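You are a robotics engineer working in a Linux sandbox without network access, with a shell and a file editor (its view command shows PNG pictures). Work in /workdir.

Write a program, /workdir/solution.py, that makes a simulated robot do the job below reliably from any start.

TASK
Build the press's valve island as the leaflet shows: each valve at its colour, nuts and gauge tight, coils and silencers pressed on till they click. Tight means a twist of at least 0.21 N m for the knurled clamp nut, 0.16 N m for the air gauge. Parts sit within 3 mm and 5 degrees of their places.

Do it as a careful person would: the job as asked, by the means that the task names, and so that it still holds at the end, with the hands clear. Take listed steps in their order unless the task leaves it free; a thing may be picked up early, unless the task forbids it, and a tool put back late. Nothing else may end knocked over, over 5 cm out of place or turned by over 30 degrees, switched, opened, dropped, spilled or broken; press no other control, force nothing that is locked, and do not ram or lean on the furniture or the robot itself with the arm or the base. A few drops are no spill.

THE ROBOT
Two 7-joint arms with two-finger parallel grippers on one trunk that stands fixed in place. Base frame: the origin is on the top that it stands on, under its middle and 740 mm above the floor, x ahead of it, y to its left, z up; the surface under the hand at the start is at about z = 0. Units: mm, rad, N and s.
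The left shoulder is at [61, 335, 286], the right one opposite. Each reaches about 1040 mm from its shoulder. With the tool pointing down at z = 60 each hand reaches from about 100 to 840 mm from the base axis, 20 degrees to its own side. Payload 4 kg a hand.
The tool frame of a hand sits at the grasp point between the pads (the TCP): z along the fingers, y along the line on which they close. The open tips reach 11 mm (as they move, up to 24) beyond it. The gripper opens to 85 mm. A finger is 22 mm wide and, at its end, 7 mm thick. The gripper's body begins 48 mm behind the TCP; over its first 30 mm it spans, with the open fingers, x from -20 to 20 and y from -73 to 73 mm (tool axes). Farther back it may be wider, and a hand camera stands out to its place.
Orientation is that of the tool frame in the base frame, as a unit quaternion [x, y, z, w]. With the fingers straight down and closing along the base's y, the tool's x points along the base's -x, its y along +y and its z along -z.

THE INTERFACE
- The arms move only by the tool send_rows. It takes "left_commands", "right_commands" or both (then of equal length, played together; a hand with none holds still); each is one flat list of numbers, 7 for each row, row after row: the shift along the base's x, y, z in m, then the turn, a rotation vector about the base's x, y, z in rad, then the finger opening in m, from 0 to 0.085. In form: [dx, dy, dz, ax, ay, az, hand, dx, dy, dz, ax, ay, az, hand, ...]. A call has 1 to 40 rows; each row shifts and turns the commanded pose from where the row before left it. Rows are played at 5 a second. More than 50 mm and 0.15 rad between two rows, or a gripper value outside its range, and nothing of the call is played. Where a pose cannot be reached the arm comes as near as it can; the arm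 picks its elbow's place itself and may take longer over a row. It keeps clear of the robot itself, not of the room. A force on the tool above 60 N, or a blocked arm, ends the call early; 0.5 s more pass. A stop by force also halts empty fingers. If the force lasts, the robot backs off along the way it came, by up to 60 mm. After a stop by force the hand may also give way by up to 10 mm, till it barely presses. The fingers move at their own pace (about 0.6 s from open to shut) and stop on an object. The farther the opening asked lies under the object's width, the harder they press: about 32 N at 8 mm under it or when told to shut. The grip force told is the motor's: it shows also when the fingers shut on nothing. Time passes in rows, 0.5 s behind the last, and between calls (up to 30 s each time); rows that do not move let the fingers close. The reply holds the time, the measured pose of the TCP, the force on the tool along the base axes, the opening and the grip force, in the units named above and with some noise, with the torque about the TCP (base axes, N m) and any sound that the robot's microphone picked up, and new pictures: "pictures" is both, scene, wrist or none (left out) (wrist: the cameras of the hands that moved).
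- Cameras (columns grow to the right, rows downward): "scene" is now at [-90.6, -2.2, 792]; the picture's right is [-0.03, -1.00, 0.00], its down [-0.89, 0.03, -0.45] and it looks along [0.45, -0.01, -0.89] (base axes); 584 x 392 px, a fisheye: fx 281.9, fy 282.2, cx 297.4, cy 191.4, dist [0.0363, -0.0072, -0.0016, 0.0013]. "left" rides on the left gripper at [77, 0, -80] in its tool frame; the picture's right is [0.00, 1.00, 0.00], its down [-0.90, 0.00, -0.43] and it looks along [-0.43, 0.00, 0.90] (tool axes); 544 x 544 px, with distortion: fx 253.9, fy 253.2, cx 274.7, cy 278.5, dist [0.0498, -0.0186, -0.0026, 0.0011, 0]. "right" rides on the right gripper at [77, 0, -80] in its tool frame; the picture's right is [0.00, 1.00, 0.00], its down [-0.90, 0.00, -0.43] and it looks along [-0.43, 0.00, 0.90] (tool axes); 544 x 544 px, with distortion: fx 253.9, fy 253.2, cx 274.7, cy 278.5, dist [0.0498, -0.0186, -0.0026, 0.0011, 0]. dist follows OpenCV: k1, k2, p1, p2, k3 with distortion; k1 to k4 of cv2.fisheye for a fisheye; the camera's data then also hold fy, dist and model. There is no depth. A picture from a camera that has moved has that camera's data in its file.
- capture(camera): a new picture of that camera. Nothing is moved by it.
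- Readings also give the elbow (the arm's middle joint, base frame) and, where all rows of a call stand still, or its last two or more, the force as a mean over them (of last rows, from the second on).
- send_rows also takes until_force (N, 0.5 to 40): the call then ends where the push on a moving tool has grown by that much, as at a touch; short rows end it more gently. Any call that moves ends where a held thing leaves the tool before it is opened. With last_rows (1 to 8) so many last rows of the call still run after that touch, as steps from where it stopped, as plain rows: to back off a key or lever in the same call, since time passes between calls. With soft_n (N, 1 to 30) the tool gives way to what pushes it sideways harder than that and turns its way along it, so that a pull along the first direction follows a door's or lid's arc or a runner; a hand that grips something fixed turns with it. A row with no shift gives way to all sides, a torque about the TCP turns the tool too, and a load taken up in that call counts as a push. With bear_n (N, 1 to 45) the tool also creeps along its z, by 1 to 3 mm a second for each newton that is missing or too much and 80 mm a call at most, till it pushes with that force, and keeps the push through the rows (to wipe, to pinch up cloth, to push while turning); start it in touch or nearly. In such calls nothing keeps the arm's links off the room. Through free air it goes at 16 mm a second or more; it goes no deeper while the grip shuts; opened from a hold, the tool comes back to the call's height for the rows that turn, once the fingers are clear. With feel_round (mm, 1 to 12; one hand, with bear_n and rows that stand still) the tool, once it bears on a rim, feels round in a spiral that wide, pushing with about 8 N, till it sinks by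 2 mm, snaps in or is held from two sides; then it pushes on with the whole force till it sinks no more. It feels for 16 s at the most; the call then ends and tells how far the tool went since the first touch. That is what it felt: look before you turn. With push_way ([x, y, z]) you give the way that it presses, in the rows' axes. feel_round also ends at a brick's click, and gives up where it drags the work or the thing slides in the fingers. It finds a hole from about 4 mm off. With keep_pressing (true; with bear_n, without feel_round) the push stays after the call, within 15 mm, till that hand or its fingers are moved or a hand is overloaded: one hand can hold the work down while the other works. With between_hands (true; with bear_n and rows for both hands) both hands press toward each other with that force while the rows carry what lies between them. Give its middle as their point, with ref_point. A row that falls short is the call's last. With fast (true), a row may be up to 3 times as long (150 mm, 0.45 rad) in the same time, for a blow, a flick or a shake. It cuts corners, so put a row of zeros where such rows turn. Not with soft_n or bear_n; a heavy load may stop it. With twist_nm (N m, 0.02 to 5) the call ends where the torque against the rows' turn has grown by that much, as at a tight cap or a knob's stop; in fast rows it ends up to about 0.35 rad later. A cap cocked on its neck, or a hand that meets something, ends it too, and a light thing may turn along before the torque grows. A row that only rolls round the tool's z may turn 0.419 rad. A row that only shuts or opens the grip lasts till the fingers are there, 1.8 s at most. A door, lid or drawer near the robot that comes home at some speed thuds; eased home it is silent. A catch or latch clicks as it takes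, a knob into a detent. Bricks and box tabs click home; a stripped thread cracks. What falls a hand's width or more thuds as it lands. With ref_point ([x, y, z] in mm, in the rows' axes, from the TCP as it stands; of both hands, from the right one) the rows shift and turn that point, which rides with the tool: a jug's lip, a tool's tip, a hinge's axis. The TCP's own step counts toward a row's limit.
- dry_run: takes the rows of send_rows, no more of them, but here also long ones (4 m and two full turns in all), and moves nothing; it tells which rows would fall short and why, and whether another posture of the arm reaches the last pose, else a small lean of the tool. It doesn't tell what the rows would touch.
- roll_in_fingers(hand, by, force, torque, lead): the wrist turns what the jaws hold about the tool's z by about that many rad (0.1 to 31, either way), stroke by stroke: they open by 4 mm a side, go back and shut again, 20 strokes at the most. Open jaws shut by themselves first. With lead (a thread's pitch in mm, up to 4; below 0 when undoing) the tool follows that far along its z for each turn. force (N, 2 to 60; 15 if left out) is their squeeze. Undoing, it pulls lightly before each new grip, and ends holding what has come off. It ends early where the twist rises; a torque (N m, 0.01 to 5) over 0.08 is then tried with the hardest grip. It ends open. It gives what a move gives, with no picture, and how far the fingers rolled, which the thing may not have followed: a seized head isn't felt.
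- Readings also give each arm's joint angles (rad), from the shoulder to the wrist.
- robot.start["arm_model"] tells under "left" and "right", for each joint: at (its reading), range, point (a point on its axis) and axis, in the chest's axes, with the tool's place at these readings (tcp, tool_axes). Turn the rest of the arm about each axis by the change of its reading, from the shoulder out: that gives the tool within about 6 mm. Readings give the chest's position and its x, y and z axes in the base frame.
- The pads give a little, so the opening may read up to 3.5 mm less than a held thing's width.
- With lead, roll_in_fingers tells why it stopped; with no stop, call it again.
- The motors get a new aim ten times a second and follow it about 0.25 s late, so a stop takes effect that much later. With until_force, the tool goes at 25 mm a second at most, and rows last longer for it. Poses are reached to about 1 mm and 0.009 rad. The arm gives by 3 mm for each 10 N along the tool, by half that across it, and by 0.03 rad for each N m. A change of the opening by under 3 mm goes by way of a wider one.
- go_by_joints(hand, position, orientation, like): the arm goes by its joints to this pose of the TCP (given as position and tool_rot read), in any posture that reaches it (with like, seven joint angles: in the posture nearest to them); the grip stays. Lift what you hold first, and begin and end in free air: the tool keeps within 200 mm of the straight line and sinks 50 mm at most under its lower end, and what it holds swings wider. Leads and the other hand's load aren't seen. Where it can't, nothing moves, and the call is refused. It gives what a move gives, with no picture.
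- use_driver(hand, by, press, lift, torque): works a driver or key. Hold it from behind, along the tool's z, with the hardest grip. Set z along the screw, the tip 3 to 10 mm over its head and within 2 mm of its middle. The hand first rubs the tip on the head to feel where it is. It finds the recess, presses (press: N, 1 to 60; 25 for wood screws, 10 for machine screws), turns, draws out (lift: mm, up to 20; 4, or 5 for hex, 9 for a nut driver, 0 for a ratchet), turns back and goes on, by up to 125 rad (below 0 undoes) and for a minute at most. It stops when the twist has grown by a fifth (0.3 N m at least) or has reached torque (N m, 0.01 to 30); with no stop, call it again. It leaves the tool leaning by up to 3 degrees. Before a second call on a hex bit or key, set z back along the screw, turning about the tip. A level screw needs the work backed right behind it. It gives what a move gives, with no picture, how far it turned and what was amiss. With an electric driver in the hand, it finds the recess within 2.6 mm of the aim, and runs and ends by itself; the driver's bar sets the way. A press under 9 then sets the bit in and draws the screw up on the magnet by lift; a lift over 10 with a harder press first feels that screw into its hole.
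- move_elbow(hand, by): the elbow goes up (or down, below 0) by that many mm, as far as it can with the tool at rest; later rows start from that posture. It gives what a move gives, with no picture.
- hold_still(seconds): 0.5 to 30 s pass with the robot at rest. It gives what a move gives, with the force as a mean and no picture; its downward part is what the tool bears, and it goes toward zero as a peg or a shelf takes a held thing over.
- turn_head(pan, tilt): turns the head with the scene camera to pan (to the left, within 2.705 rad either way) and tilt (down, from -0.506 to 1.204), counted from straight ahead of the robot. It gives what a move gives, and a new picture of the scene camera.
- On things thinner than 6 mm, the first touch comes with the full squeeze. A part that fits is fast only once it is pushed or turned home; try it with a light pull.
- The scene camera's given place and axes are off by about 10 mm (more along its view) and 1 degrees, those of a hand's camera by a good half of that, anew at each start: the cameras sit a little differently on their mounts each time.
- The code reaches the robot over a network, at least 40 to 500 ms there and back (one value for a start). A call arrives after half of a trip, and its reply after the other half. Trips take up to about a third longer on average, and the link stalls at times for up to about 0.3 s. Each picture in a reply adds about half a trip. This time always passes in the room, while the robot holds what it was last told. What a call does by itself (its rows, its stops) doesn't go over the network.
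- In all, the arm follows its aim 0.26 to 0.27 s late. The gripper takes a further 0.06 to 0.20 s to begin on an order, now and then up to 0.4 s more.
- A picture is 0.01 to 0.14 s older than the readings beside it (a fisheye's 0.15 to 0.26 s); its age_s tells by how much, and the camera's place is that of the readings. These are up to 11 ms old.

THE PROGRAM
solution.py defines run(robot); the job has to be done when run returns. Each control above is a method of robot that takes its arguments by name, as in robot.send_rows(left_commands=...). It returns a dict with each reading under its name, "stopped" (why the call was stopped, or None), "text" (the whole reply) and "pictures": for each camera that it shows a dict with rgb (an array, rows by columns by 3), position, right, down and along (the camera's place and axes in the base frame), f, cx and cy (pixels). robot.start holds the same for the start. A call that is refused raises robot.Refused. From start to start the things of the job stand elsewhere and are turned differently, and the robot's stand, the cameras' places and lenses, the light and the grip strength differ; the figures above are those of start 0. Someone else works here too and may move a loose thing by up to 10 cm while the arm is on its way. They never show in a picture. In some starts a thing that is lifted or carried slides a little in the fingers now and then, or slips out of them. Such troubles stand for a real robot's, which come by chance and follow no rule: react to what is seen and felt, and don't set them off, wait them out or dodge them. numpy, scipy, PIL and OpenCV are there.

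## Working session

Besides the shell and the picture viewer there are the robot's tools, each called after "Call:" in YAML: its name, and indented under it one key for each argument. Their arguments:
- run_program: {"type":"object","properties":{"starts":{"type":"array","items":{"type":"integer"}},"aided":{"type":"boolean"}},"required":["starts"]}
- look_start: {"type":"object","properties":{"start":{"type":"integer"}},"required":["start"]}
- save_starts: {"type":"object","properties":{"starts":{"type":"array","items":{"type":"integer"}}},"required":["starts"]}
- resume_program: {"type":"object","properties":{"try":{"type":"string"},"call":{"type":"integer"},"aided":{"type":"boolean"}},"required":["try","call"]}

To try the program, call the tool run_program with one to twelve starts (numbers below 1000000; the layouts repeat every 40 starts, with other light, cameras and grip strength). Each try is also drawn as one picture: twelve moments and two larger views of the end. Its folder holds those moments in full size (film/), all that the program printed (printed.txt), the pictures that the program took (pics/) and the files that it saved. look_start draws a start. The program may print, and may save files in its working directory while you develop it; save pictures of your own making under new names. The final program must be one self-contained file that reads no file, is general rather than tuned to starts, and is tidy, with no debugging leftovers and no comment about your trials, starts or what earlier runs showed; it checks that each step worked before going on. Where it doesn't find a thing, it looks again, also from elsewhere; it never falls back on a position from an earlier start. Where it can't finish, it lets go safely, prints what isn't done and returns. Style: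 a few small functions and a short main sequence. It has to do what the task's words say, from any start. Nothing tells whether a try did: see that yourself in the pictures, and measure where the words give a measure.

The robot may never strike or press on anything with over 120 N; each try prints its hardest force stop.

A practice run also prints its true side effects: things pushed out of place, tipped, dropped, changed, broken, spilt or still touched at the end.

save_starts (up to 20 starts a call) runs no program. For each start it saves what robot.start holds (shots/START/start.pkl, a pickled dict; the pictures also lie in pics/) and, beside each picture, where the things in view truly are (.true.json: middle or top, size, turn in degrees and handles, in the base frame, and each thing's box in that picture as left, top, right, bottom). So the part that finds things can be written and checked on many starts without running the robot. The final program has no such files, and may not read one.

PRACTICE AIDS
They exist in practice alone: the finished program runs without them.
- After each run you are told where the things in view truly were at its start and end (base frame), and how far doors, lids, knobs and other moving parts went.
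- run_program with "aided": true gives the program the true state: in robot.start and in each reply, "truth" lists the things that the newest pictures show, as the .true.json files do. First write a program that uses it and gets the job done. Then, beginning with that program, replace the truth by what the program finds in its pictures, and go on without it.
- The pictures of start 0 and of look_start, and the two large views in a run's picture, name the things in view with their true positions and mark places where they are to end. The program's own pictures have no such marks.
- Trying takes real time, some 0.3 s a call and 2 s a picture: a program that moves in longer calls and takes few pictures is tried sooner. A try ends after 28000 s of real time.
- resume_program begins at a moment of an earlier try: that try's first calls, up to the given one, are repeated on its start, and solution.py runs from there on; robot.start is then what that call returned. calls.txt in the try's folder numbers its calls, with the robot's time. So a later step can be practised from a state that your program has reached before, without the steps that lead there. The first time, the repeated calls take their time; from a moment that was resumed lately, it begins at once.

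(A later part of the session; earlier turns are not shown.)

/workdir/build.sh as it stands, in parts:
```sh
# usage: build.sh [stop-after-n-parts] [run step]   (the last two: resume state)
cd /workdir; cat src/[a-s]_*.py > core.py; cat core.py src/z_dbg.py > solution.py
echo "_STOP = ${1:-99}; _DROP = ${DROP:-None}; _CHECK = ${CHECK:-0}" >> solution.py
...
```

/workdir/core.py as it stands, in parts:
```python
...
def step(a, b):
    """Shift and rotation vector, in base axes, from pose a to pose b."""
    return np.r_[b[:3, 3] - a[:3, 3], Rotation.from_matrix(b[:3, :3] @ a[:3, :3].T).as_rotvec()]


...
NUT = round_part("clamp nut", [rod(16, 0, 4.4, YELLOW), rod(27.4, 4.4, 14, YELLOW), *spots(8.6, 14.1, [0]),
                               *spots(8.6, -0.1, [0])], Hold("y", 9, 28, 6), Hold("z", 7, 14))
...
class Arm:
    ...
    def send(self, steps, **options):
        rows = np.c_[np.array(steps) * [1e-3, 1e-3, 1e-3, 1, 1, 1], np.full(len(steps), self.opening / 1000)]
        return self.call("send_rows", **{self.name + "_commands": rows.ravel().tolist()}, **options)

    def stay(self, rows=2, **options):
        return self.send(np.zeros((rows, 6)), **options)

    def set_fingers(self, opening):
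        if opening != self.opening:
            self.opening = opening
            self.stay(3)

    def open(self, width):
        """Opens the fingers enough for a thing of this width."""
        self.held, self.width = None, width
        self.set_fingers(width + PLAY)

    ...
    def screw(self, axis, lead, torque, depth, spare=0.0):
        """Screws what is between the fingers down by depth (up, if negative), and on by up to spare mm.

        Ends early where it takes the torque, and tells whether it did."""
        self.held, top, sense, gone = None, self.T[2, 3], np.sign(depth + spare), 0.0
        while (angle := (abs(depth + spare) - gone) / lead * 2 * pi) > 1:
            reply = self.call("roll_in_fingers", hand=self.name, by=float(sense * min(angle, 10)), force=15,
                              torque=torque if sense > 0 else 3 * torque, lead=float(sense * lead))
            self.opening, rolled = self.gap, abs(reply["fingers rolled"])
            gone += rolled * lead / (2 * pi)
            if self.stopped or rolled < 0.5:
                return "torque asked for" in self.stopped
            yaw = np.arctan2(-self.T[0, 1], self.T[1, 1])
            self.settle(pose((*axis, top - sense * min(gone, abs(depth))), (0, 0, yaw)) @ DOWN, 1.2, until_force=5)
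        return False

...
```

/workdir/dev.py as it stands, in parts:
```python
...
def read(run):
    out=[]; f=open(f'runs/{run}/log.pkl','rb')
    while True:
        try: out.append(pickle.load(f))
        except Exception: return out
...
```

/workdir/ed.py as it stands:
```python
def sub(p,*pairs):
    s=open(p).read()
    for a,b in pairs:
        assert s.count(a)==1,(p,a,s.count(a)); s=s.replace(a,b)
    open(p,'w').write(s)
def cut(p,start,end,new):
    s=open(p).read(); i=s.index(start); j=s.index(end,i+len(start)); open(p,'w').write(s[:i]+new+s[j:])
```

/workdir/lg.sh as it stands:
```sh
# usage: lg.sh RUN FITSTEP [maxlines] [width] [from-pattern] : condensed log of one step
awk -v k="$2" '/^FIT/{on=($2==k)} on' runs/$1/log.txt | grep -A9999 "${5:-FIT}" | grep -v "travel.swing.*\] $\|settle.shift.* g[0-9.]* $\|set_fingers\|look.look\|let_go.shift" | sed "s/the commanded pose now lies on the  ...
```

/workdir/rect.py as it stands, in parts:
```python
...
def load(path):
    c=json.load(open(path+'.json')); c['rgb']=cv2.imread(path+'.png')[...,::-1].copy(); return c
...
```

```bash
cd /workdir && for s in 40 42 43 47 51 56 57 66 67; do echo "== $s"; awk '/^FIT/{on=($2==11||$2==12||$2==13)} on' runs/022_start$s/log.txt | grep "^FIT\|screw_home.screw\|onseat" | sed "s/the twist at the wrist rose to the//; s/force=15 torqu=0.3 lead=1.25//; s/screw_home.screw n0//; s/fingers rolled/r/" | awk '/^FIT/{print;next} /by=10.0 .*r: 10.0/{next} {print}' | cut -c1-150 | grep -v "coil\|onseat.*-[0-9.]*\]$XX" | head -9; done
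```

```text
== 40
FIT 11 clamp nut call 294 t 1011
   #313 1238s r  by=10.0  (260.9 -199.6 111.8 y-81 t-1) F[0, 0, 0] g41.3  torque asked for['r: 7.679', 'strokes: 5']
FIT 12 clamp nut call 316 t 1242
   #321 1298s r  by=10.0  (260.6 0.2 110.0 y14 t-1) F[0, 1, 1] g40.6  torque asked for['r: 5.166', 'strokes: 4']
 onseat [-0.1, 0.1, 0.2]
 onseat [-0.0, 0.1, 0.5]
== 42
FIT 11 clamp nut call 274 t 968
 onseat [-0.1, 0.0, 7.2]
   #307 1221s r  by=10.0  (260.9 -99.6 111.5 y-84 t-0) F[0, 0, 0] g41.2  torque asked for['r: 7.941', 'strokes: 5']
FIT 12 clamp nut call 310 t 1224
   #315 1277s r  by=10.0  (261.6 100.0 108.9 y26 t-0) F[0, -1, 0] g42.0  torque asked for['r: 5.463', 'strokes: 4']
 onseat [0.0, -0.1, 0.7]
 onseat [-0.3, 0.1, 0.4]
== 43
FIT 11 clamp nut call 259 t 978
   #284 1226s r  by=10.0  (261.1 -99.8 112.5 y-124 t-1) F[0, 0, 0] g41.5  torque asked for['r: 7.871', 'strokes: 5']
FIT 12 clamp nut call 287 t 1229
   #293 1292s r  by=10.0  (260.6 99.7 111.4 y28 t-0) F[0, 0, 0] g41.9  torque asked for['r: 4.485', 'strokes: 6']
 onseat [0.0, -0.0, 0.5]
 onseat [-0.0, 0.2, 0.4]
== 47
FIT 11 clamp nut call 275 t 938
   #299 1166s r  by=10.0  (261.1 -100.0 110.6 y-53 t-1) F[0, 0, 0] g41.3  torque asked for['r: 7.697', 'strokes: 5']
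FIT 12 clamp nut call 302 t 1170
   #308 1233s r  by=10.0  (260.6 100.0 110.7 y25 t-0) F[0, 0, 0] g42.1  torque asked for['r: 4.468', 'strokes: 5']
 onseat [-0.1, 0.2, 0.5]
== 51
FIT 11 clamp nut call 305 t 1053
   #326 1286s r  by=10.0  (261.1 -50.2 108.5 y-37 t-0) F[1, 0, -1] g41.1  torque asked for['r: 7.854', 'strokes: 5']
FIT 12 clamp nut call 329 t 1290
   #336 1353s r  by=10.0  (260.9 150.0 111.4 y114 t-0) F[0, 0, 0] g41.4  torque asked for['r: 5.585', 'strokes: 5']
 onseat [-0.1, -0.1, 0.0]
 onseat None
 onseat [-0.1, -0.0, 0.9]
== 56
FIT 11 clamp nut call 281 t 996
   #305 1253s r  by=10.0  (211.0 -150.3 111.7 y-112 t-1) F[0, 0, 0] g42.1  torque asked for['r: 7.697', 'strokes: 5']
FIT 12 clamp nut call 308 t 1256
   #313 1319s r  by=10.0  (211.4 49.9 111.3 y-16 t-0) F[0, 0, 0] g41.0  torque asked for['r: 6.248', 'strokes: 6']
 onseat [-0.1, -0.1, 0.0]
== 57
FIT 11 clamp nut call 306 t 1105
   #333 1440s r  by=10.0  (260.9 -49.9 108.5 y-72 t-0) F[1, 0, -1] g42.3 ['r: 7.662', 'strokes: 6']
   #335 1482s r  by=4.107446931159802  (261.1 -50.4 111.3 y-88 t-0) F[0, 0, 0] g42.0  torque asked for['r: 2.618', 'strokes: 5']
FIT 12 clamp nut call 338 t 1486
   #342 1538s r  by=10.0  (261.4 149.9 109.9 y-3 t-1) F[1, 0, 0] g41.2 it turns too hard, or the strokes slip, at about 0.28 N m['r: 4.573', 'strokes:
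   #350 1648s r  by=6.985273418456913  (261.8 149.6 110.6 y-72 t-0) F[0, 1, 0] g41.4 ['r: 6.981', 'strokes: 6']
 onseat [0.3, 0.1, 0.5]
   #360 1688s r  by=-6.283185307179586 force=15 torqu=0.8999999999999999 lead=-1.25 (261.0 149.8 112.1 y105 t-0) F[0, 0, 0] g42.3 ['r: -6.283', 'strok
   #361 1722s r  by=10.0  (260.7 149.6 111.0 y23 t-0) F[0, 0, 0] g41.4  torque asked for['r: 4.136', 'strokes: 4']
== 66
FIT 11 clamp nut call 276 t 1008
   #298 1249s r  by=10.0  (261.6 -150.3 108.6 y-36 t-0) F[0, 0, 1] g40.7  torque asked for['r: 8.046', 'strokes: 5']
FIT 12 clamp nut call 301 t 1252
   #306 1322s r  by=10.0  (261.2 49.9 108.8 y-139 t-0) F[0, 0, 0] g41.9 ['r: 8.203', 'strokes: 7']
   #308 1343s r  by=6.8766447372310076  (261.5 50.3 110.8 y40 t-0) F[-1, -1, 0] g41.2  torque asked for['r: 0.017', 'strokes: 2']
 onseat [0.1, -0.1, 0.0]
 onseat [-0.0, 0.1, 0.0]
 onseat [0.2, -0.0, 0.5]
== 67
FIT 11 clamp nut call 356 t 1232
   #379 1480s r  by=10.0  (261.1 -50.2 111.7 y2 t-0) F[0, 0, 0] g42.0  torque asked for['r: 8.221', 'strokes: 6']
FIT 12 clamp nut call 382 t 1484
   #389 1547s r  by=10.0  (260.9 149.7 109.4 y50 t-0) F[0, 0, 0] g40.7  torque asked for['r: 5.585', 'strokes: 7']
 onseat [-0.1, 0.1, 0.2]
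```

```bash
cd /workdir && python3 - <<'P'
from dev import read
import numpy as np
L=read('022_start57')
for l in L:
    if l['call']=='roll_in_fingers' and l['n'] in (333,335) or l['n'] in (563,): print(l['n'], l['kw'] if l['call']!='send_rows' else '', '\n', '\n'.join(x for x in l['r']['text'].split('\n') if not x.startswith(('left','chest','head'))))
P
```

```text
333 {'hand': 'right', 'by': 10.0, 'force': 15, 'torque': 0.3, 'lead': 1.25} 
 t: 1440.0
right_position: [260.9, -49.9, 108.5]
right_tool_rot: [0.809, -0.588, 0.0, -0.003]
right_force: [1.2, 0.0, -1.0]
right_mean force: [0.09, -0.08, 0.01]
right_torque: [0.02, 0.02, 0.0]
right_finger_gap: 42.3
right_grip_force: 0.0
right_joint angles: [1.279, 0.408, 0.436, 2.145, -0.288, 0.635, -1.899]
right_elbow: [114.1, -167.8, 669.5]
fingers rolled: 7.662
strokes: 6
335 {'hand': 'right', 'by': 4.107446931159802, 'force': 15, 'torque': 0.3, 'lead': 1.25} 
 t: 1482.1
right_position: [261.1, -50.4, 111.3]
right_tool_rot: [0.72, -0.693, 0.0, 0.002]
right_force: [0.0, 0.0, 0.3]
right_mean force: [0.01, -0.19, 0.13]
right_torque: [-0.02, 0.02, 0.0]
right_finger_gap: 42.0
right_grip_force: 0.0
right_joint angles: [1.454, 0.447, 0.679, 2.136, -0.433, 0.702, -2.016]
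right_elbow: [88.0, -149.7, 662.4]
fingers rolled: 2.618
strokes: 5
stopped: the twist at the wrist rose to the torque asked for
563  
 t: 2253.6
right_position: [261.5, -49.9, 111.5]
right_tool_rot: [0.967, 0.255, 0.0, -0.001]
right_force: [-0.5, 1.0, -0.5]
right_mean force: [-0.36, 0.88, 0.21]
right_torque: [-0.01, 0.01, -0.02]
right_finger_gap: 27.8
right_grip_force: 21.0
right_joint angles: [0.944, 0.389, 0.003, 2.124, -0.005, 0.628, -0.422]
right_elbow: [158.9, -205.9, 674.3]
right joints allow a turn about the tool's z of: [3.665, -4.712]
```

```bash
cd /workdir && cat > x_twist.py <<'P'

def run(robot):
    arm = Arm(robot, "right"); arm.opening = arm.gap
    def nut():
        r = arm.stay(pictures="wrist"); tr = r["truth"]
        n = [t for t in tr if "nut" in str(t.get("name", t))]
        return r, n
    r, n = nut(); print(n)
    def state():
        r, n = nut()
        n = [t for t in n if t["middle"][1] > 0]
        return "%s" % [(t["middle"][2], [v for k, v in t.items() if "turn" in k]) for t in n]
    def torque(k=6):
        v = [arm.stay(1)["right_torque"][2] for _ in range(k)]
        return "%.2f+-%.2f" % (np.mean(v), np.std(v))
    print("open", torque())
    arm.set_fingers(0); T0 = arm.T
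    print("shut", torque(), state(), arm.gap)
    for way, steps in ((-1, 10), (1, 16)):
        for k in range(steps):
            arm.send([[0, 0, 0, 0, 0, 0.03 * way]])
            print(way, "%.1f deg" % np.degrees(step(T0, arm.T)[5]), torque(), state())
P
cat core.py x_twist.py > solution.py; python3 -c "
import json;print(json.load(open('shots/3/pics/000_scene.true.json'))[:1] if isinstance(json.load(open('shots/3/pics/000_scene.true.json')),list) else str(json.load(open('shots/3/pics/000_scene.true.json')))[:600])"; sed -n 290,297p runs/022_start43/calls.txt | cut -c1-200; python3 - <<'P'
from dev import read
L=read('021_start6')
for l in L:
    if l['r'].get('truth') and l['call']=='send_rows': print(l['r']['truth'][:2]); break
P
```

```text
{'time_s': 0.0, 'things': [{'name': 'throttle plate', 'centre': [403.0, -64.0, 6.0], 'size': [22.0, 56.0, 12.0], 'yaw': 122.0, 'tilt': 0, 'foot_top_z': [0.0, 12.0], 'box': [356, 254, 369, 272]}, {'name': 'blue valve', 'centre': [280.0, 292.0, 24.0], 'size': [22.0, 56.0, 48.0], 'yaw': 94.0, 'tilt': 0, 'foot_top_z': [0.0, 48.0], 'box': [238, 260, 251, 280]}, {'name': 'throttle plate', 'centre': [342.0, 392.0, 6.0], 'size': [22.0, 56.0, 12.0], 'yaw': -172.0, 'tilt': 0, 'foot_top_z': [0.0, 12.0], 'box': [215, 242, 233, 253]}, {'name': 'red valve', 'centre': [374.0, 254.0, 24.0], 'size': [22.0, 56.
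290 1237.8 s send_rows
291 1238.6 s send_rows
292 1240.1 s send_rows
293 1292.4 s roll_in_fingers
294 1293.9 s send_rows
295 1295.0 s send_rows
296 1296.0 s send_rows
297 1304.6 s go_by_joints
[{'name': 'throttle plate', 'centre': [329.0, 216.0, 6.0], 'size': [22.0, 56.0, 12.0], 'yaw': 0.0, 'tilt': 0, 'foot_top_z': [0.0, 12.0]}, {'name': 'blue valve', 'centre': [399.0, 487.0, 24.0], 'size': [22.0, 56.0, 48.0], 'yaw': 86.0, 'tilt': 0, 'foot_top_z': [0.0, 48.0]}]
```

```bash
cd /workdir && cat > x_twist.py <<'P'

def run(robot):
    arm = Arm(robot, "right"); arm.opening = arm.gap
    def state():
        r = arm.stay(pictures="wrist")
        return [(round(t["centre"][1]), t["centre"][2], t["yaw"]) for t in r["truth"] if "nut" in t["name"]]
    def torque(k=6):
        v = [arm.stay(1)["right_torque"][2] for _ in range(k)]
        return "%.2f+-%.2f" % (np.mean(v), np.std(v))
    print("open", torque(), state())
    arm.set_fingers(0); T0 = arm.T
    print("shut", torque(), state(), arm.gap)
    for way, steps in ((-1, 10), (1, 16)):
        for k in range(steps):
            arm.send([[0, 0, 0, 0, 0, 0.03 * way]])
            print(way, "%.1f deg" % np.degrees(step(T0, arm.T)[5]), torque(), state())
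P
cat core.py x_twist.py > solution.py
```

```text
(no output)
```

Call:
resume_program:
  try: "runs/022_start43"
  call: 293
  aided: true

```text
start 43: the program ran to its end; ended at 1497 s after 223 calls; force stops 0; side effects: vi nut is still touched; picture: runs/023_start43/film.png
truly, at the start (base frame, mm): throttle plate middle [403.0, -64.0, 6.0], turned 122.0 degrees; blue valve middle [280.0, 292.0, 24.0], turned 94.0 degrees; throttle plate middle [341.0, 392.0, 6.0], turned -172.0 degrees; red valve middle [374.0, 254.0, 24.0], turned 87.0 degrees; throttle plate middle [93.0, 204.0, 6.0], turned -171.0 degrees; green valve middle [407.0, 401.0, 24.0], turned 28.0 degrees; throttle plate middle [299.0, 495.0, 6.0], turned -168.0 degrees; yellow valve middle [397.0, 311.0, 24.0], turned 115.0 degrees; black clamp bar middle [544.0, 341.0, 5.0], turned 123.0 degrees; black coil middle [185.0, -257.0, 16.0], turned 80.0 degrees; black coil middle [232.0, -351.0, 16.0], turned -108.0 degrees; black coil middle [310.0, -388.0, 16.0], turned 8.0 degrees; black coil middle [260.0, -403.0, 16.0], turned -35.0 degrees; knurled clamp nut middle [389.0, -124.0, 7.0], turned -27.0 degrees; white silencer middle [449.0, -253.0, 24.0], turned -33.0 degrees; knurled clamp nut middle [525.0, -365.0, 7.0], turned -52.0 degrees
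truly, at the end (base frame, mm): throttle plate middle [275.0, 60.0, 40.0], turned 90.0 degrees; blue valve middle [275.0, 60.0, 70.0], turned -90.0 degrees; throttle plate middle [276.0, -59.0, 40.0], turned 90.0 degrees; red valve middle [275.0, 20.0, 70.0], turned -90.0 degrees; throttle plate middle [274.0, 21.0, 40.0], turned 90.0 degrees; green valve middle [275.0, -19.0, 70.0], turned -90.0 degrees; throttle plate middle [276.0, -19.0, 40.0], turned 90.0 degrees; yellow valve middle [275.0, -60.0, 70.0], turned -90.0 degrees; black clamp bar middle [261.0, 0.0, 79.0], turned 90.0 degrees; black coil middle [185.0, -257.0, 16.0], turned 80.0 degrees; black coil middle [232.0, -351.0, 16.0], turned -108.0 degrees; black coil middle [310.0, -388.0, 16.0], turned 8.0 degrees; black coil middle [260.0, -403.0, 16.0], turned -35.0 degrees; knurled clamp nut middle [261.0, 100.0, 91.0], turned 53.0 degrees; white silencer middle [449.0, -253.0, 24.0], turned -33.0 degrees; knurled clamp nut middle [261.0, -100.0, 91.0], turned -78.0 degrees
open -0.00+-0.02 [(100, 91.0, 44.0)]
shut 0.08+-0.05 [(100, 91.0, 44.0)] 27.2
-1 -1.1 deg 0.07+-0.02 [(100, 91.0, 44.0)]
-1 -3.0 deg 0.13+-0.04 [(100, 91.0, 42.0)]
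-1 -4.5 deg 0.13+-0.03 [(100, 91.0, 41.0)]
-1 -6.1 deg 0.17+-0.07 [(100, 91.0, 39.0)]
-1 -8.3 deg 0.13+-0.02 [(100, 91.0, 37.0)]
-1 -9.9 deg 0.13+-0.02 [(100, 91.0, 36.0)]
-1 -11.4 deg 0.13+-0.03 [(100, 91.0, 34.0)]
-1 -13.2 deg 0.13+-0.03 [(100, 91.0, 32.0)]
-1 -15.1 deg 0.12+-0.01 [(100, 91.0, 31.0)]
-1 -16.7 deg 0.14+-0.03 [(100, 91.0, 29.0)]
1 -15.8 deg 0.02+-0.04 [(100, 91.0, 29.0)]
1 -14.3 deg -0.03+-0.04 [(100, 91.0, 30.0)]
1 -12.9 deg -0.05+-0.08 [(100, 91.0, 30.0)]
1 -10.9 deg -0.04+-0.09 [(100, 91.0, 32.0)]
1 -9.2 deg -0.07+-0.06 [(100, 91.0, 34.0)]
1 -7.6 deg -0.03+-0.07 [(100, 91.0, 35.0)]
1 -5.5 deg -0.08+-0.05 [(100, 91.0, 37.0)]
1 -4.1 deg -0.03+-0.05 [(100, 91.0, 39.0)]
1 -2.2 deg -0.07+-0.07 [(100, 91.0, 41.0)]
1 -0.5 deg -0.08+-0.05 [(100, 91.0, 42.0)]
1 1.4 deg -0.06+-0.08 [(100, 91.0, 44.0)]
1 2.9 deg -0.02+-0.05 [(100, 91.0, 46.0)]
1 4.8 deg -0.03+-0.08 [(100, 91.0, 48.0)]
1 6.9 deg -0.02+-0.11 [(100, 91.0, 50.0)]
1 8.1 deg -0.03+-0.09 [(100, 91.0, 51.0)]
1 9.8 deg -0.02+-0.09 [(100, 91.0, 53.0)]
```

```bash
cd /workdir; cat > x_twist.py <<'P'

def run(robot):
    arm = Arm(robot, "right"); arm.opening = arm.gap
    def state():
        r = arm.stay(pictures="wrist")
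        return [(round(t["centre"][1]), t["centre"][2], t["yaw"]) for t in r["truth"] if "nut" in t["name"]]
    def torque(k=8):
        rs = [arm.stay(1) for _ in range(k)]
        v = [r["right_torque"][2] for r in rs]
        return np.mean(v), "%.2f+-%.2f Fz %.0f" % (np.mean(v), np.std(v), rs[-1]["right_force"][2])
    arm.set_fingers(0); T0 = arm.T; gone = 0
    for k in range(30):
        r = arm.send([[0, 0, 0, 0, 0, -0.05]] * 2); gone += 0.1
        m, text = torque()
        print("%.0f deg" % np.degrees(gone), "%.2f" % r["right_torque"][2], text, state() if k % 3 == 0 else "", re.findall("heard.*", r["text"]) or "", r["stopped"] or "")
        if m > 0.8: break
    print(state())
P
cat core.py x_twist.py > solution.py
```

```text
(no output)
```

Call:
resume_program:
  try: "runs/022_start43"
  call: 293
  aided: true

```text
start 43: the program ran to its end; ended at 1550 s after 282 calls; force stops 0; side effects: vi nut is still touched; picture: runs/024_start43/film.png
truly, at the start (base frame, mm): throttle plate middle [403.0, -64.0, 6.0], turned 122.0 degrees; blue valve middle [280.0, 292.0, 24.0], turned 94.0 degrees; throttle plate middle [341.0, 392.0, 6.0], turned -172.0 degrees; red valve middle [374.0, 254.0, 24.0], turned 87.0 degrees; throttle plate middle [93.0, 204.0, 6.0], turned -171.0 degrees; green valve middle [407.0, 401.0, 24.0], turned 28.0 degrees; throttle plate middle [299.0, 495.0, 6.0], turned -168.0 degrees; yellow valve middle [397.0, 311.0, 24.0], turned 115.0 degrees; black clamp bar middle [544.0, 341.0, 5.0], turned 123.0 degrees; black coil middle [185.0, -257.0, 16.0], turned 80.0 degrees; black coil middle [232.0, -351.0, 16.0], turned -108.0 degrees; black coil middle [310.0, -388.0, 16.0], turned 8.0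 degrees; black coil middle [260.0, -403.0, 16.0], turned -35.0 degrees; knurled clamp nut middle [389.0, -124.0, 7.0], turned -27.0 degrees; white silencer middle [449.0, -253.0, 24.0], turned -33.0 degrees; knurled clamp nut middle [525.0, -365.0, 7.0], turned -52.0 degrees
truly, at the end (base frame, mm): throttle plate middle [275.0, 60.0, 40.0], turned 90.0 degrees; blue valve middle [275.0, 60.0, 70.0], turned -90.0 degrees; throttle plate middle [276.0, -59.0, 40.0], turned 90.0 degrees; red valve middle [275.0, 20.0, 70.0], turned -90.0 degrees; throttle plate middle [274.0, 21.0, 40.0], turned 90.0 degrees; green valve middle [275.0, -19.0, 70.0], turned -90.0 degrees; throttle plate middle [276.0, -19.0, 40.0], turned 90.0 degrees; yellow valve middle [275.0, -60.0, 70.0], turned -90.0 degrees; black clamp bar middle [261.0, 0.0, 79.0], turned 90.0 degrees; black coil middle [310.0, -388.0, 16.0], turned 8.0 degrees; knurled clamp nut middle [261.0, 100.0, 91.0], turned 18.0 degrees; white silencer middle [449.0, -253.0, 24.0], turned -33.0 degrees; white silencer middle [448.0, -212.0, 24.0], turned -18.0 degrees; air gauge middle [275.0, 155.0, 54.0], turned -89.0 degrees; leaflet middle [634.0, -13.0, 133.0], turned -88.0 degrees
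6 deg 0.39 0.10+-0.03 Fz 0 [(100, 91.0, 40.0), (-100, 91.0, -78.0)]  
11 deg 0.33 0.12+-0.05 Fz 1   
17 deg 0.31 0.14+-0.04 Fz -0   
23 deg 0.39 0.15+-0.04 Fz 1 [(100, 91.0, 24.0), (-100, 91.0, -78.0)]  
29 deg 0.39 0.13+-0.09 Fz 0   
34 deg 0.37 0.16+-0.10 Fz -4   
40 deg 0.22 0.05+-0.06 Fz -0 [(100, 91.0, 18.0), (-100, 91.0, -78.0)]  
46 deg 0.13 -0.03+-0.07 Fz 0   
52 deg -0.08 -0.10+-0.04 Fz 1   
57 deg 0.26 0.12+-0.07 Fz 0 [(100, 91.0, 18.0), (-100, 91.0, -78.0)]  
63 deg 0.32 0.14+-0.09 Fz 1   
69 deg 0.31 0.13+-0.10 Fz 1   
74 deg 0.20 0.04+-0.11 Fz 3 [(100, 91.0, 18.0), (-100, 91.0, -78.0)]  
80 deg 0.02 -0.05+-0.06 Fz 1   
86 deg 0.26 0.06+-0.10 Fz 0   
92 deg 0.46 0.31+-0.09 Fz 0 [(100, 91.0, 18.0), (-100, 91.0, -78.0)]  
97 deg 0.32 0.16+-0.13 Fz 0   
103 deg 0.19 0.01+-0.10 Fz 1   
109 deg 0.07 -0.06+-0.06 Fz -0 [(100, 91.0, 18.0), (-100, 91.0, -78.0)]  
115 deg 0.16 0.04+-0.10 Fz -0   
120 deg 0.42 0.23+-0.10 Fz -0   
126 deg 0.32 0.15+-0.09 Fz 0 [(100, 91.0, 18.0), (-100, 91.0, -78.0)]  
132 deg 0.18 0.04+-0.08 Fz -0   
138 deg 0.09 -0.01+-0.09 Fz -1   
143 deg 0.07 -0.07+-0.07 Fz -0 [(100, 91.0, 18.0), (-100, 91.0, -78.0)]  
149 deg 0.22 0.15+-0.05 Fz -0   
155 deg 0.39 0.24+-0.04 Fz 0   
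160 deg 0.31 0.22+-0.04 Fz -0 [(100, 91.0, 18.0), (-100, 91.0, -77.0)]  
166 deg 0.20 0.08+-0.07 Fz 0   
172 deg 0.11 0.05+-0.05 Fz -2   
[(100, 91.0, 18.0), (-100, 91.0, -77.0)]
```

```bash
cd /workdir && cat > x_twist.py <<'P'

def run(robot):
    arm = Arm(robot, "right"); arm.opening = arm.gap
    def state():
        r = arm.stay(1, pictures="wrist")
        return [t["yaw"] for t in r["truth"] if "nut" in t["name"] and t["centre"][1] > 0]
    def series(r, k=4):
        return " ".join("%.2f" % x["right_torque"][2] for x in [r] + [arm.stay(1) for _ in range(k)])
    arm.set_fingers(0); T0 = arm.T; gone = 0
    for k in range(8):
        r = arm.send([[0, 0, 0.04, 0, 0, 0.1]] * 2); gone += 0.2
        print("%.0f deg" % np.degrees(gone), series(r, 3), state() if k % 2 else "")
    for k in range(22):
        r = arm.send([[0, 0, -0.01, 0, 0, -0.05]] * 2); gone -= 0.1
        print("%.0f deg" % np.degrees(gone), series(r), state() if k % 2 else "")
P
cat core.py x_twist.py > solution.py
```

```text
(no output)
```

Call:
resume_program:
  try: "runs/022_start43"
  call: 293
  aided: true

```text
start 43: the program ran to its end; ended at 1436 s after 158 calls; force stops 0; side effects: vi nut is still touched; picture: runs/025_start43/film.png
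truly, at the start (base frame, mm): throttle plate middle [403.0, -64.0, 6.0], turned 122.0 degrees; blue valve middle [280.0, 292.0, 24.0], turned 94.0 degrees; throttle plate middle [341.0, 392.0, 6.0], turned -172.0 degrees; red valve middle [374.0, 254.0, 24.0], turned 87.0 degrees; throttle plate middle [93.0, 204.0, 6.0], turned -171.0 degrees; green valve middle [407.0, 401.0, 24.0], turned 28.0 degrees; throttle plate middle [299.0, 495.0, 6.0], turned -168.0 degrees; yellow valve middle [397.0, 311.0, 24.0], turned 115.0 degrees; black clamp bar middle [544.0, 341.0, 5.0], turned 123.0 degrees; black coil middle [185.0, -257.0, 16.0], turned 80.0 degrees; black coil middle [232.0, -351.0, 16.0], turned -108.0 degrees; black coil middle [310.0, -388.0, 16.0], turned 8.0 degrees; black coil middle [260.0, -403.0, 16.0], turned -35.0 degrees; knurled clamp nut middle [389.0, -124.0, 7.0], turned -27.0 degrees; white silencer middle [449.0, -253.0, 24.0], turned -33.0 degrees; knurled clamp nut middle [525.0, -365.0, 7.0], turned -52.0 degrees
truly, at the end (base frame, mm): throttle plate middle [275.0, 60.0, 40.0], turned 90.0 degrees; blue valve middle [275.0, 60.0, 70.0], turned -90.0 degrees; throttle plate middle [276.0, -59.0, 40.0], turned 90.0 degrees; red valve middle [275.0, 20.0, 70.0], turned -90.0 degrees; throttle plate middle [274.0, 21.0, 40.0], turned 90.0 degrees; green valve middle [275.0, -19.0, 70.0], turned -90.0 degrees; throttle plate middle [276.0, -19.0, 40.0], turned 90.0 degrees; yellow valve middle [275.0, -60.0, 70.0], turned -90.0 degrees; black clamp bar middle [261.0, 0.0, 79.0], turned 90.0 degrees; black coil middle [185.0, -257.0, 16.0], turned 80.0 degrees; black coil middle [232.0, -351.0, 16.0], turned -108.0 degrees; black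 coil middle [310.0, -388.0, 16.0], turned 8.0 degrees; black coil middle [260.0, -403.0, 16.0], turned -35.0 degrees; knurled clamp nut middle [261.0, 100.0, 91.0], turned 18.0 degrees; white silencer middle [449.0, -253.0, 24.0], turned -33.0 degrees; knurled clamp nut middle [261.0, -100.0, 91.0], turned -78.0 degrees
11 deg -0.21 -0.17 -0.08 -0.12 
23 deg -0.24 -0.08 -0.11 0.05 [66.0]
34 deg -0.25 -0.11 -0.04 0.03 
46 deg -0.08 0.15 0.03 -0.09 [89.0]
57 deg -0.22 0.02 -0.03 0.15 
69 deg -0.17 -0.15 -0.06 -0.03 [111.0]
80 deg -0.20 -0.03 0.02 0.02 
92 deg -0.18 -0.05 -0.01 -0.03 [134.0]
86 deg 0.16 0.06 0.12 0.08 0.06 
80 deg 0.22 0.00 0.04 0.01 0.09 [124.0]
74 deg 0.13 0.14 0.05 0.07 0.09 
69 deg 0.13 0.06 0.06 0.00 0.06 [113.0]
63 deg 0.17 0.10 0.10 0.11 0.11 
57 deg 0.14 0.11 0.18 0.01 0.00 [102.0]
52 deg 0.22 0.08 0.10 0.04 0.07 
46 deg 0.22 0.17 0.13 0.10 0.07 [91.0]
40 deg 0.27 0.16 0.09 0.10 0.14 
34 deg 0.23 -0.02 0.07 0.10 0.12 [79.0]
29 deg 0.27 0.18 0.07 0.07 0.05 
23 deg 0.20 0.13 0.13 0.09 0.07 [69.0]
17 deg 0.28 0.18 0.14 0.06 0.01 
11 deg 0.36 0.10 0.06 0.12 0.13 [57.0]
6 deg 0.21 0.07 0.08 -0.01 0.19 
-0 deg 0.30 0.24 0.14 0.07 0.06 [46.0]
-6 deg 0.33 0.18 0.10 0.09 0.07 
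-11 deg 0.33 0.15 0.14 0.11 0.12 [35.0]
-17 deg 0.34 0.15 0.17 0.17 0.15 
-23 deg 0.36 0.15 0.15 0.17 0.13 [24.0]
-29 deg 0.36 0.16 0.05 0.17 0.11 
-34 deg 0.35 0.26 0.16 0.12 0.17 [18.0]
```

```bash
cd /workdir; python3 - <<'P'
from ed import sub
sub('src/z_dbg.py', ('''                    for k in range(8):
                        r = a.send([[0, 0, 0, 0, 0, -0.012], [0] * 6, [0] * 6, [0] * 6])
                        out.append('%.0f:%.2f' % (-1000 * step(T0, a.T)[5], r[a.name + '_torque'][2] - t0))
                        if abs(r[a.name + '_torque'][2] - t0) > seat.torque: break
                    print('twist', seat.kind.name, ' '.join(out))
''', '''                    for k in range(2 if seat.kind is NUT else 1):
                        r = a.send([[0, 0, 0, 0, 0, -0.05 if seat.kind is NUT else -0.02]] * 2)
                        out.append('%.2f' % r[a.name + '_torque'][2])
                    print('twist', seat.kind.name[-5:], *out, end='; ')
'''))
P
awk '/^FIT/{on=($2==17)} on' runs/022_start69/log.txt | grep -v "^   #" | cut -c1-200 | head -32; awk '/^FIT/{on=($2==17)} on' runs/022_start69/log.txt | grep "PIC" | cut -c1-120 | head -8
```

```text
FIT 17 silencer call 387 t 1509
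 plan silencer (377.4 -200.6 7.7 y1 t90) q0.89 right w 16 (426.3 -199.6 28.3 y1 t-45)
 seen silencer 400,-199 t89 q0.94
 plan silencer (377.5 -200.3 7.7 y1 t90) q0.94 right w 16 (426.4 -199.4 28.3 y1 t-45)
TROUBLE Failed it lies the other way round
 plan silencer (433.1 -199.1 7.8 y1 t-90) q0.94 left w 16 (390.1 -199.6 27.3 y1 t-45)
 seen silencer 400,-199 t89 q0.92
 plan silencer (377.3 -199.9 7.7 y1 t90) q0.92 right w 16 (426.2 -198.9 28.3 y1 t-45)
TROUBLE Failed it lies the other way round
 plan silencer (433.8 -198.9 7.8 y0 t-90) q0.92 left w 16 (390.9 -199.2 27.3 y0 t-45)
 seen silencer 400,-199 t89 q0.93
 plan silencer (377.3 -200.0 7.7 y1 t90) q0.93 right w 16 (426.2 -199.0 28.3 y1 t-45)
TROUBLE Failed it lies the other way round
 plan silencer (434.1 -199.4 7.8 y0 t-90) q0.93 left w 16 (391.1 -199.6 27.3 y0 t-45)
 seen silencer 400,-199 t89 q0.93
 plan silencer (377.4 -200.2 7.7 y1 t90) q0.93 right w 16 (426.3 -199.2 28.3 y1 t-45)
TROUBLE Failed it lies the other way round
 plan silencer (433.7 -199.3 7.8 y1 t-90) q0.93 left w 16 (390.7 -199.8 27.3 y1 t-45)
 seen silencer 400,-199 t89 q0.93
 plan silencer (377.3 -200.0 7.7 y1 t90) q0.93 right w 16 (426.3 -198.9 28.3 y1 t-45)
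TROUBLE Failed it lies the other way round
 plan silencer (434.0 -199.3 7.8 y0 t-90) q0.93 left w 16 (391.1 -199.7 27.3 y0 t-45)
 seen silencer 400,-199 t89 q0.92
 plan silencer (377.4 -199.8 7.7 y1 t90) q0.92 right w 16 (426.4 -198.8 28.3 y1 t-45)
TROUBLE Failed it lies the other way round
 seen silencer 400,-199 t89 q0.93
 seen silencer 400,-199 t89 q0.94
 seen silencer 399,-198 t89 q0.88
 seen 
 seen silencer 400,-199 t89 q0.80
 seen silencer 400,-199 t89 q0.90
 seen 
   #393 1528s r look.look n2  (414.9 -251.1 140.1 y105 t-0) F[0, 0, 0] g85.0  PIC
   #397 1545s r look.look n2  (426.6 -199.2 27.7 y1 t-45) F[0, 1, 0] g26.1  PIC
   #405 1567s l look.look n2  (447.3 -161.5 140.4 y-135 t-0) F[0, 0, 1] g85.2  PIC
   #412 1591s r look.look n2  (425.8 -198.5 27.9 y1 t-45) F[0, 1, 0] g26.1  PIC
   #419 1611s l look.look n2  (447.8 -161.4 140.0 y-135 t-0) F[-1, 1, 0] g85.2  PIC
   #426 1635s r look.look n2  (427.0 -199.0 28.4 y1 t-45) F[-1, 0, -1] g26.1  PIC
   #433 1654s l look.look n2  (447.9 -162.1 139.6 y-135 t-0) F[-1, 0, 0] g85.2  PIC
   #440 1679s r look.look n2  (425.7 -199.5 27.8 y1 t-45) F[0, 1, 0] g26.1  PIC
```

```bash
cd /workdir && cat src/e_see.py
```

```text
# ---------------------------------------------------------------- recognising things

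BENCH = ((-370, -670), (470, 670))
GRAIN = 1.75


def paint(canvas, solids, T, view, project=None):
    """Fills each solid's outline with its number, the far ones first."""
    eye = (inv(T) @ view.T)[2, 3]
    for number, solid in sorted(enumerate(solids, 1), key=lambda s: -abs(s[1].middle[2] - eye)):
        pixels = (project or view.project)(apply(T, solid.corners))
        cv2.fillConvexPoly(canvas, cv2.convexHull(np.int32(16 * np.clip(pixels, -3e4, 3e4))), number, shift=4)
    return canvas


def silhouette(view, solids, T, margin):
    canvas = paint(np.zeros(view.grey.shape, np.uint8), solids, T, view)
    return cv2.dilate(canvas, np.ones((2 * margin + 1,) * 2)) > 0


def on_bench(manifold, points, margin=0):
    local = apply(inv(manifold), points)[..., :2]
    return ((local > np.add(BENCH[0], margin)) & (local < np.subtract(BENCH[1], margin))).all(-1)


def bare_table(view, free):
    """The colour that the empty table would have at each pixel."""
    small, free = view.rgb[2::4, 2::4].clip(1), free[2::4, 2::4]
    table = np.median(small[free] if free.sum() > 200 else small, axis=0 if free.sum() > 200 else (0, 1)) + 0 * small
    for sigma in (14, 9, 6):
        ratio = np.log(small / table)
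        alike = np.float32(free & (abs(ratio.mean(2)) < 0.22) & (np.ptp(ratio, axis=2) < 0.12))[..., None]
        sums = cv2.GaussianBlur(np.dstack([small * alike, alike]), (0, 0), sigma)
        table = (sums[..., :3] + 0.02 * table) / (sums[..., 3:] + 0.02)
    return cv2.resize(table, view.grey.shape[::-1])


def filled(image, radius):
    """The image without its dark spots up to this radius; dark strips stay."""
    lines = [cv2.line(np.zeros((2 * radius + 1,) * 2, np.uint8), np.int32(radius - end), np.int32(radius + end), 1)
             for end in np.round(radius * turned("z", np.arange(8) * pi / 8)[:, :2, 0])]
    return np.min([cv2.morphologyEx(image, cv2.MORPH_CLOSE, line) for line in lines], axis=0).clip(0.05)


def read_colours(view, manifold, fixtures):
    """Adds to a view how much each pixel looks like each colour (-1 to 1), judged against the table's grey."""
    pixels = grid(*map(np.arange, view.grey.shape))[..., ::-1]
    view.hidden = np.zeros(view.grey.shape, bool)
    if view.hand is not None:
        view.hidden = silhouette(view, finger_solids(view.gap), view.hand, 2)
    view.free = on_bench(manifold, view.ground(pixels)) & ~view.hidden
    for thing in fixtures:
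        view.free &= ~silhouette(view, thing.kind.solids, thing.T, 2)
    view.tone = view.rgb / bare_table(view, view.free)
    r, g, b = np.moveaxis(cv2.GaussianBlur(view.tone, (0, 0), 0.6), 2, 0)

    def excess(more, less):
        return (more - less) / (more + less + 0.25)

    hues = np.dstack([np.minimum(excess(g, b) - 0.15, excess(r, b) - 0.2), excess(r, 1.4 * np.maximum(g, b)) - 0.1,
                      excess(g, np.maximum(r, b)) - 0.13, excess(b, np.maximum(r, g)) - 0.13]) / 0.08
    hues[..., RED] = np.minimum(hues[..., RED], -hues[..., YELLOW])
    plain, level = -hues.max(2), (r + g + b) / 3
    greys = np.dstack([(0.68 - level) / 0.14, (level - 1.17) / 0.17, (level - 1.03).clip(-0.05) / 0.25, 0 * level])
    greys = np.minimum(greys, plain[..., None])
    glaring = np.minimum((0.92 * g - b) / (0.08 * g + 1e-3), (250 - view.rgb[..., 2]) / 15).clip(0)
    yellow = np.where(view.rgb[..., :2].min(2) > 245, np.maximum(hues[..., YELLOW], glaring), hues[..., YELLOW])
    holes = (0.82 - level / filled(level, int(7 * view.K[0, 0] / max(view.T[2, 3], 110)))) / 0.12
    hues[..., YELLOW] = np.minimum(yellow, -holes)
    dark = greys[..., [0, 3]].max(2)
    view.colours = np.dstack([hues, greys[..., :3], holes, greys[..., [3, 2]], dark, 0 * level]).clip(-1, 1)
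    view.colours[view.hidden] = 0
    return view


def in_shade(view):
    """For looking at what is right under the hand, where white is no brighter than the table."""
    plain = -view.colours[..., :BLACK].max(2, keepdims=True) / 2
    view.colours[..., [WHITE, PALE]] = np.maximum(view.colours[..., [WHITE, PALE]], plain)
    return view


def outline(view, kind, T):
    """Points on the edges that the thing would show, their outward directions, and the colours in and outside."""
    labels = paint(np.zeros(view.grey.shape, np.uint8), kind.solids, T, view)
    found = []
    for number, solid in enumerate(kind.solids, 1):
        corners = view.project(apply(T, solid.corners))
        ring = cv2.convexHull(np.float32(corners), returnPoints=False)[:, 0]
        ring = np.r_[ring, ring[0]]
        sides = np.diff(corners[ring], axis=0)
        run = np.r_[0, np.cumsum(norm(sides, axis=1))]
        at = np.arange(0.5, run[-1], max(2, run[-1] / 200))
        points = np.stack([np.interp(at, run, c) for c in solid.corners[ring].T], 1)
        normals = sides[np.searchsorted(run, at) - 1] @ [[0, -1], [1, 0]]
        found.append(np.c_[points, normals / norm(normals, axis=1, keepdims=True), np.full(len(at), number)])
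    found = np.concatenate(found)
    pixels = view.project(apply(T, found[:, :3]))
    framed = ((pixels > 4) & (pixels < np.subtract(labels.shape[::-1], 5))).all(1)
    found, pixels = found[framed], pixels[framed]
    inner, outer = (tuple(np.int32(np.round(pixels + d * found[:, 3:5])).T[::-1]) for d in (-0.7, 1.8))
    colours = kind.colours[np.c_[labels[inner], labels[outer]]]
    telling = (labels[inner] == found[:, 5]) & (colours[:, 0] != colours[:, 1])
    keep = telling & ~view.hidden[outer] & ~view.hidden[inner]
    return found[keep, :3], found[keep, 3:5], colours[keep], keep.sum() / max(telling.sum() + (~framed).sum(), 1)


def edge_strength(view, pixels, normals, colours, offsets):
    """Along each normal, how clearly an edge between the two colours lies at each offset (0 to 1)."""
    def across(image, half):
        return (lookup(image, pixels[:, None] + normals[:, None] * (offsets[:, None] + half))
                - lookup(image, pixels[:, None] + normals[:, None] * (offsets[:, None] - half)))

    slope = norm(across(view.tone, 0.7), axis=2)
    peak = cv2.dilate(slope, np.ones((1, 7))) + 1e-6
    change = np.take_along_axis(across(view.colours, 1.6), colours[:, None], 2)
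    fitting = (change[..., 1] - change[..., 0]).clip(0, 1)
    return (slope / peak) ** 4 * peak ** 2 / (peak ** 2 + 0.15 ** 2) * (0.3 + 0.7 * fitting)


def refine(view, kind, start, freedom, frame, reach):
    """Moves a pose till the thing's edges lie on the picture's.

    freedom: how far it may be off (mm, rad), along and about the frame's axes."""
    if kind.folds == 24:
        freedom = freedom * np.r_[1, 1, 1, 1 - (start[:3, 2] @ frame[:3, :3]) ** 2]
    offsets = np.arange(-reach - 2, reach + 2.1, 0.5)
    x = np.zeros(6)

    def moved(x):
        return frame @ pose(x[..., :3] * freedom[:3], x[..., 3:] * freedom[3:]) @ inv(frame) @ start

    for spread in np.geomspace(0.7 * reach, 0.9, 4):
        points, normals, colours, _ = outline(view, kind, moved(x))
        if len(points) < 8:
            break
        pixels = view.project(apply(moved(x), points))
        slopes = ((view.project(apply(moved(x + 0.01 * np.eye(6)), points)) - pixels) * normals).sum(2).T / 0.01
        strength, change = edge_strength(view, pixels, normals, colours, offsets) ** 2, np.zeros(6)
        for _ in range(6):
            pull = strength * np.exp(-0.5 * ((offsets - (slopes @ change)[:, None]) / spread) ** 2)
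            total = pull.sum(1) + 1e-9
            weighted = slopes.T * total / (total + 0.3) / spread ** 2
            change = np.linalg.solve(weighted @ slopes + np.eye(6), weighted @ (pull @ offsets / total) - x)
        x += change
    return moved(x)


def judge(view, kind, T):
    """The thing at this pose, with how well the picture agrees (0 to 1) and how much of it that explains (mm2)."""
    points, normals, colours, shown = outline(view, kind, T)
    coloured = (colours.min(1) < GREY) & (colours[:, 0] != SHINY)
    if coloured.sum() < 8:
        return Thing(kind, T, 0.0, shown=0.0)
    edges = edge_strength(view, view.project(apply(T, points)), normals, colours, np.arange(-2.5, 2.6, 0.5))
    edges = np.minimum(edges[:, 3:8].max(1) / 0.35, 1)
    labels = paint(np.zeros(view.grey.shape, np.uint8), kind.solids, T, view)
    rows, columns = np.nonzero((labels > 0) & ~view.hidden)
    expected = kind.colours[labels[rows, columns]]
    agree = view.colours[rows, columns, expected]
    mm = norm(apply(T, kind.middle)[0] - view.T[:3, 3]) / view.K[0, 0]
    gain = agree.sum() * mm ** 2 + 8 * mm * (2 * edges - 1).sum()
    quality = edges[coloured].mean() * np.clip(0.5 + agree.sum() / max((expected < GREY).sum(), 1), 0, 1)
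    return Thing(kind, T, quality, gain, shown)


def examine(view, kind, T, freedom, frame=None, reach=4.0):
    frame = pose(apply(T, kind.middle)[0]) if frame is None else frame
    return judge(view, kind, refine(view, kind, T, freedom, frame, reach))


ON_TABLE = np.array([6, 6, 0, 0, 0, 0.3])


class Plan:
    """A view's colours laid out on a level plane, as if seen from above."""

    def __init__(self, view, mask, z=0.0):
        self.view, self.mask, self.z, self.reach = view, mask, z, 1.05 * view.T[2, 3]
        self.corner = view.T[:2, 3] - self.reach
        points = level_grid(*(c + np.arange(0, 2 * self.reach, GRAIN) for c in self.corner), z)
        self.colours = view.sample(view.colours, points) * self.covers(points)[..., None]

    def covers(self, points):
        pixels = self.view.project(points)
        framed = ((pixels > 1) & (pixels < np.subtract(self.mask.shape[::-1], 2))).all(-1)
        near = norm(points[..., :2] - self.view.T[:2, 3], axis=-1) < self.reach
        return framed & near & (lookup(np.uint8(self.mask), pixels) > 0)

    def shows(self, thing):
        return thing.shown > 0.7 and self.covers(thing.middle[None, None]).all()

    def project(self, points):
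        eye = self.view.T[:3, 3]
        flat = eye + (points - eye) * (eye[2] - self.z) / np.maximum(eye[2] - points[:, 2:], 20)
        return (flat[:, :2] - self.corner)[:, ::-1] / GRAIN

    def patches(self, colours):
        """Colour, middle and length of each patch of these colours, the largest first."""
        found = []
        for colour in colours:
            mask = np.uint8(cv2.GaussianBlur(self.colours[..., colour], (0, 0), 1.0) > 0.25)
            _, _, stats, middles = cv2.connectedComponentsWithStats(mask)
            for (*_, width, height, area), middle in zip(stats[1:], middles[1:]):
                if 50 < area * GRAIN ** 2 < 14000:
                    found.append((area, colour, self.corner + middle[::-1] * GRAIN, GRAIN * np.hypot(width, height)))
        return [patch[1:] for patch in sorted(found, key=lambda patch: -patch[0])]

    def slide(self, kind, T, reach):
        """Score and pose of the thing where, shifted by up to reach, it covers its colours best."""
        pixels = self.project(apply(T, kind.corners))
        low, margin = np.int32(pixels.min(0)), int(reach / GRAIN)
        size = np.minimum(np.int32(pixels.max(0)) + 2 - low, 250)
        shape = paint(np.zeros(size[::-1], np.uint8), kind.solids, T, self.view, lambda p: self.project(p) - low)
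        shift = np.float32([[1, 0, margin - low[0]], [0, 1, margin - low[1]]])
        used = np.unique(kind.colours)[:-1]
        window = cv2.warpAffine(self.colours, shift, size + 2 * margin, flags=cv2.INTER_NEAREST)[..., used]
        scores = cv2.matchTemplate(window, np.float32(kind.colours[shape][..., None] == used), cv2.TM_CCORR)
        best = np.unravel_index(scores.argmax(), scores.shape)
        return scores.max(), pose((*(np.array(best) - margin) * GRAIN, 0)) @ T

    def explain(self, kinds, at, length):
        """The thing that best explains the patch at this place."""
        guesses = []
        for kind in kinds:
            for rest in kind.rests():
                T = pose((*at, self.z)) @ rest
                T[:2, 3] += at - self.corner - self.project(apply(T, kind.middle))[0, ::-1] * GRAIN
                score, T = self.slide(kind, T, min(12 + abs(length / 2 - kind.radius), 70))
                guesses.append((score * (1.3 if kind.tilt(T) < 0.3 else 1), T, kind))
        tried = []
        for score, T, kind in sorted(guesses, key=lambda guess: -guess[0]):
            if score <= 0 or len(tried) == 9:
                break
            alike = [other for k, other in tried if k is kind]
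            if len(alike) < 6 and all(kind.apart(other, T)[1] > radians(50) for other in alike):
                tried.append((kind, T))
        things = [examine(self.view, kind, T, ON_TABLE) for kind, T in tried]
        return max(things, key=lambda thing: thing.merit, default=None)

    def erase(self, thing):
        shape = paint(np.zeros(self.colours.shape[:2], np.uint8), thing.kind.solids, thing.T, self.view, self.project)
        taken = cv2.dilate(shape, np.ones((5, 5))) > 0
        self.colours[taken] = np.minimum(self.colours[taken], 0)

    def things(self, kinds):
        """All things of these kinds that the plan shows."""
        found, tried, colours = [], [], {c for kind in kinds for c in kind.colours if c < PALE}
        while True:
            patches = [(colour, at, length) for colour, at, length in self.patches(colours)
                       if not any(colour == c and norm(at - p) < 5 for c, p in tried)]
            if not patches or len(tried) > 60:
                return found
            colour, at, length = patches[0]
            tried.append((colour, at))
            thing = self.explain([k for k in kinds if colour in k.colours and length > 0.4 * k.radius], at, length)
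            if thing and thing.quality > 0.55 and thing.gain > 0:
                found += [thing] if self.shows(thing) else []
                self.erase(thing)


def in_rack(view, rack):
    """The parts that stand in the rack's holes."""
    around, options = level_grid(np.arange(-14, 15), np.arange(-14, 15), 0), []
    for T in rack.T @ RACK.twins:
        score, parts = 0, []
        for kind, foot in RACK_HOLES:
            patch = view.sample(view.grey, apply(T, around + (*foot[:2], 18)))
            empty = best_match(patch, norm(around[2:-2, 2:-2], axis=-1).clip(3.5, 5.5))[0]
            part = examine(view, kind, T @ pose(foot), ON_TABLE / 8)
            score += 1 if empty > 0.8 else part.quality
            if empty <= 0.8 and part.quality > (0.65 if kind is GAUGE else 0.35):
                parts.append(part)
        options.append((score, parts))
    return max(options, key=lambda option: option[0])[1]
```

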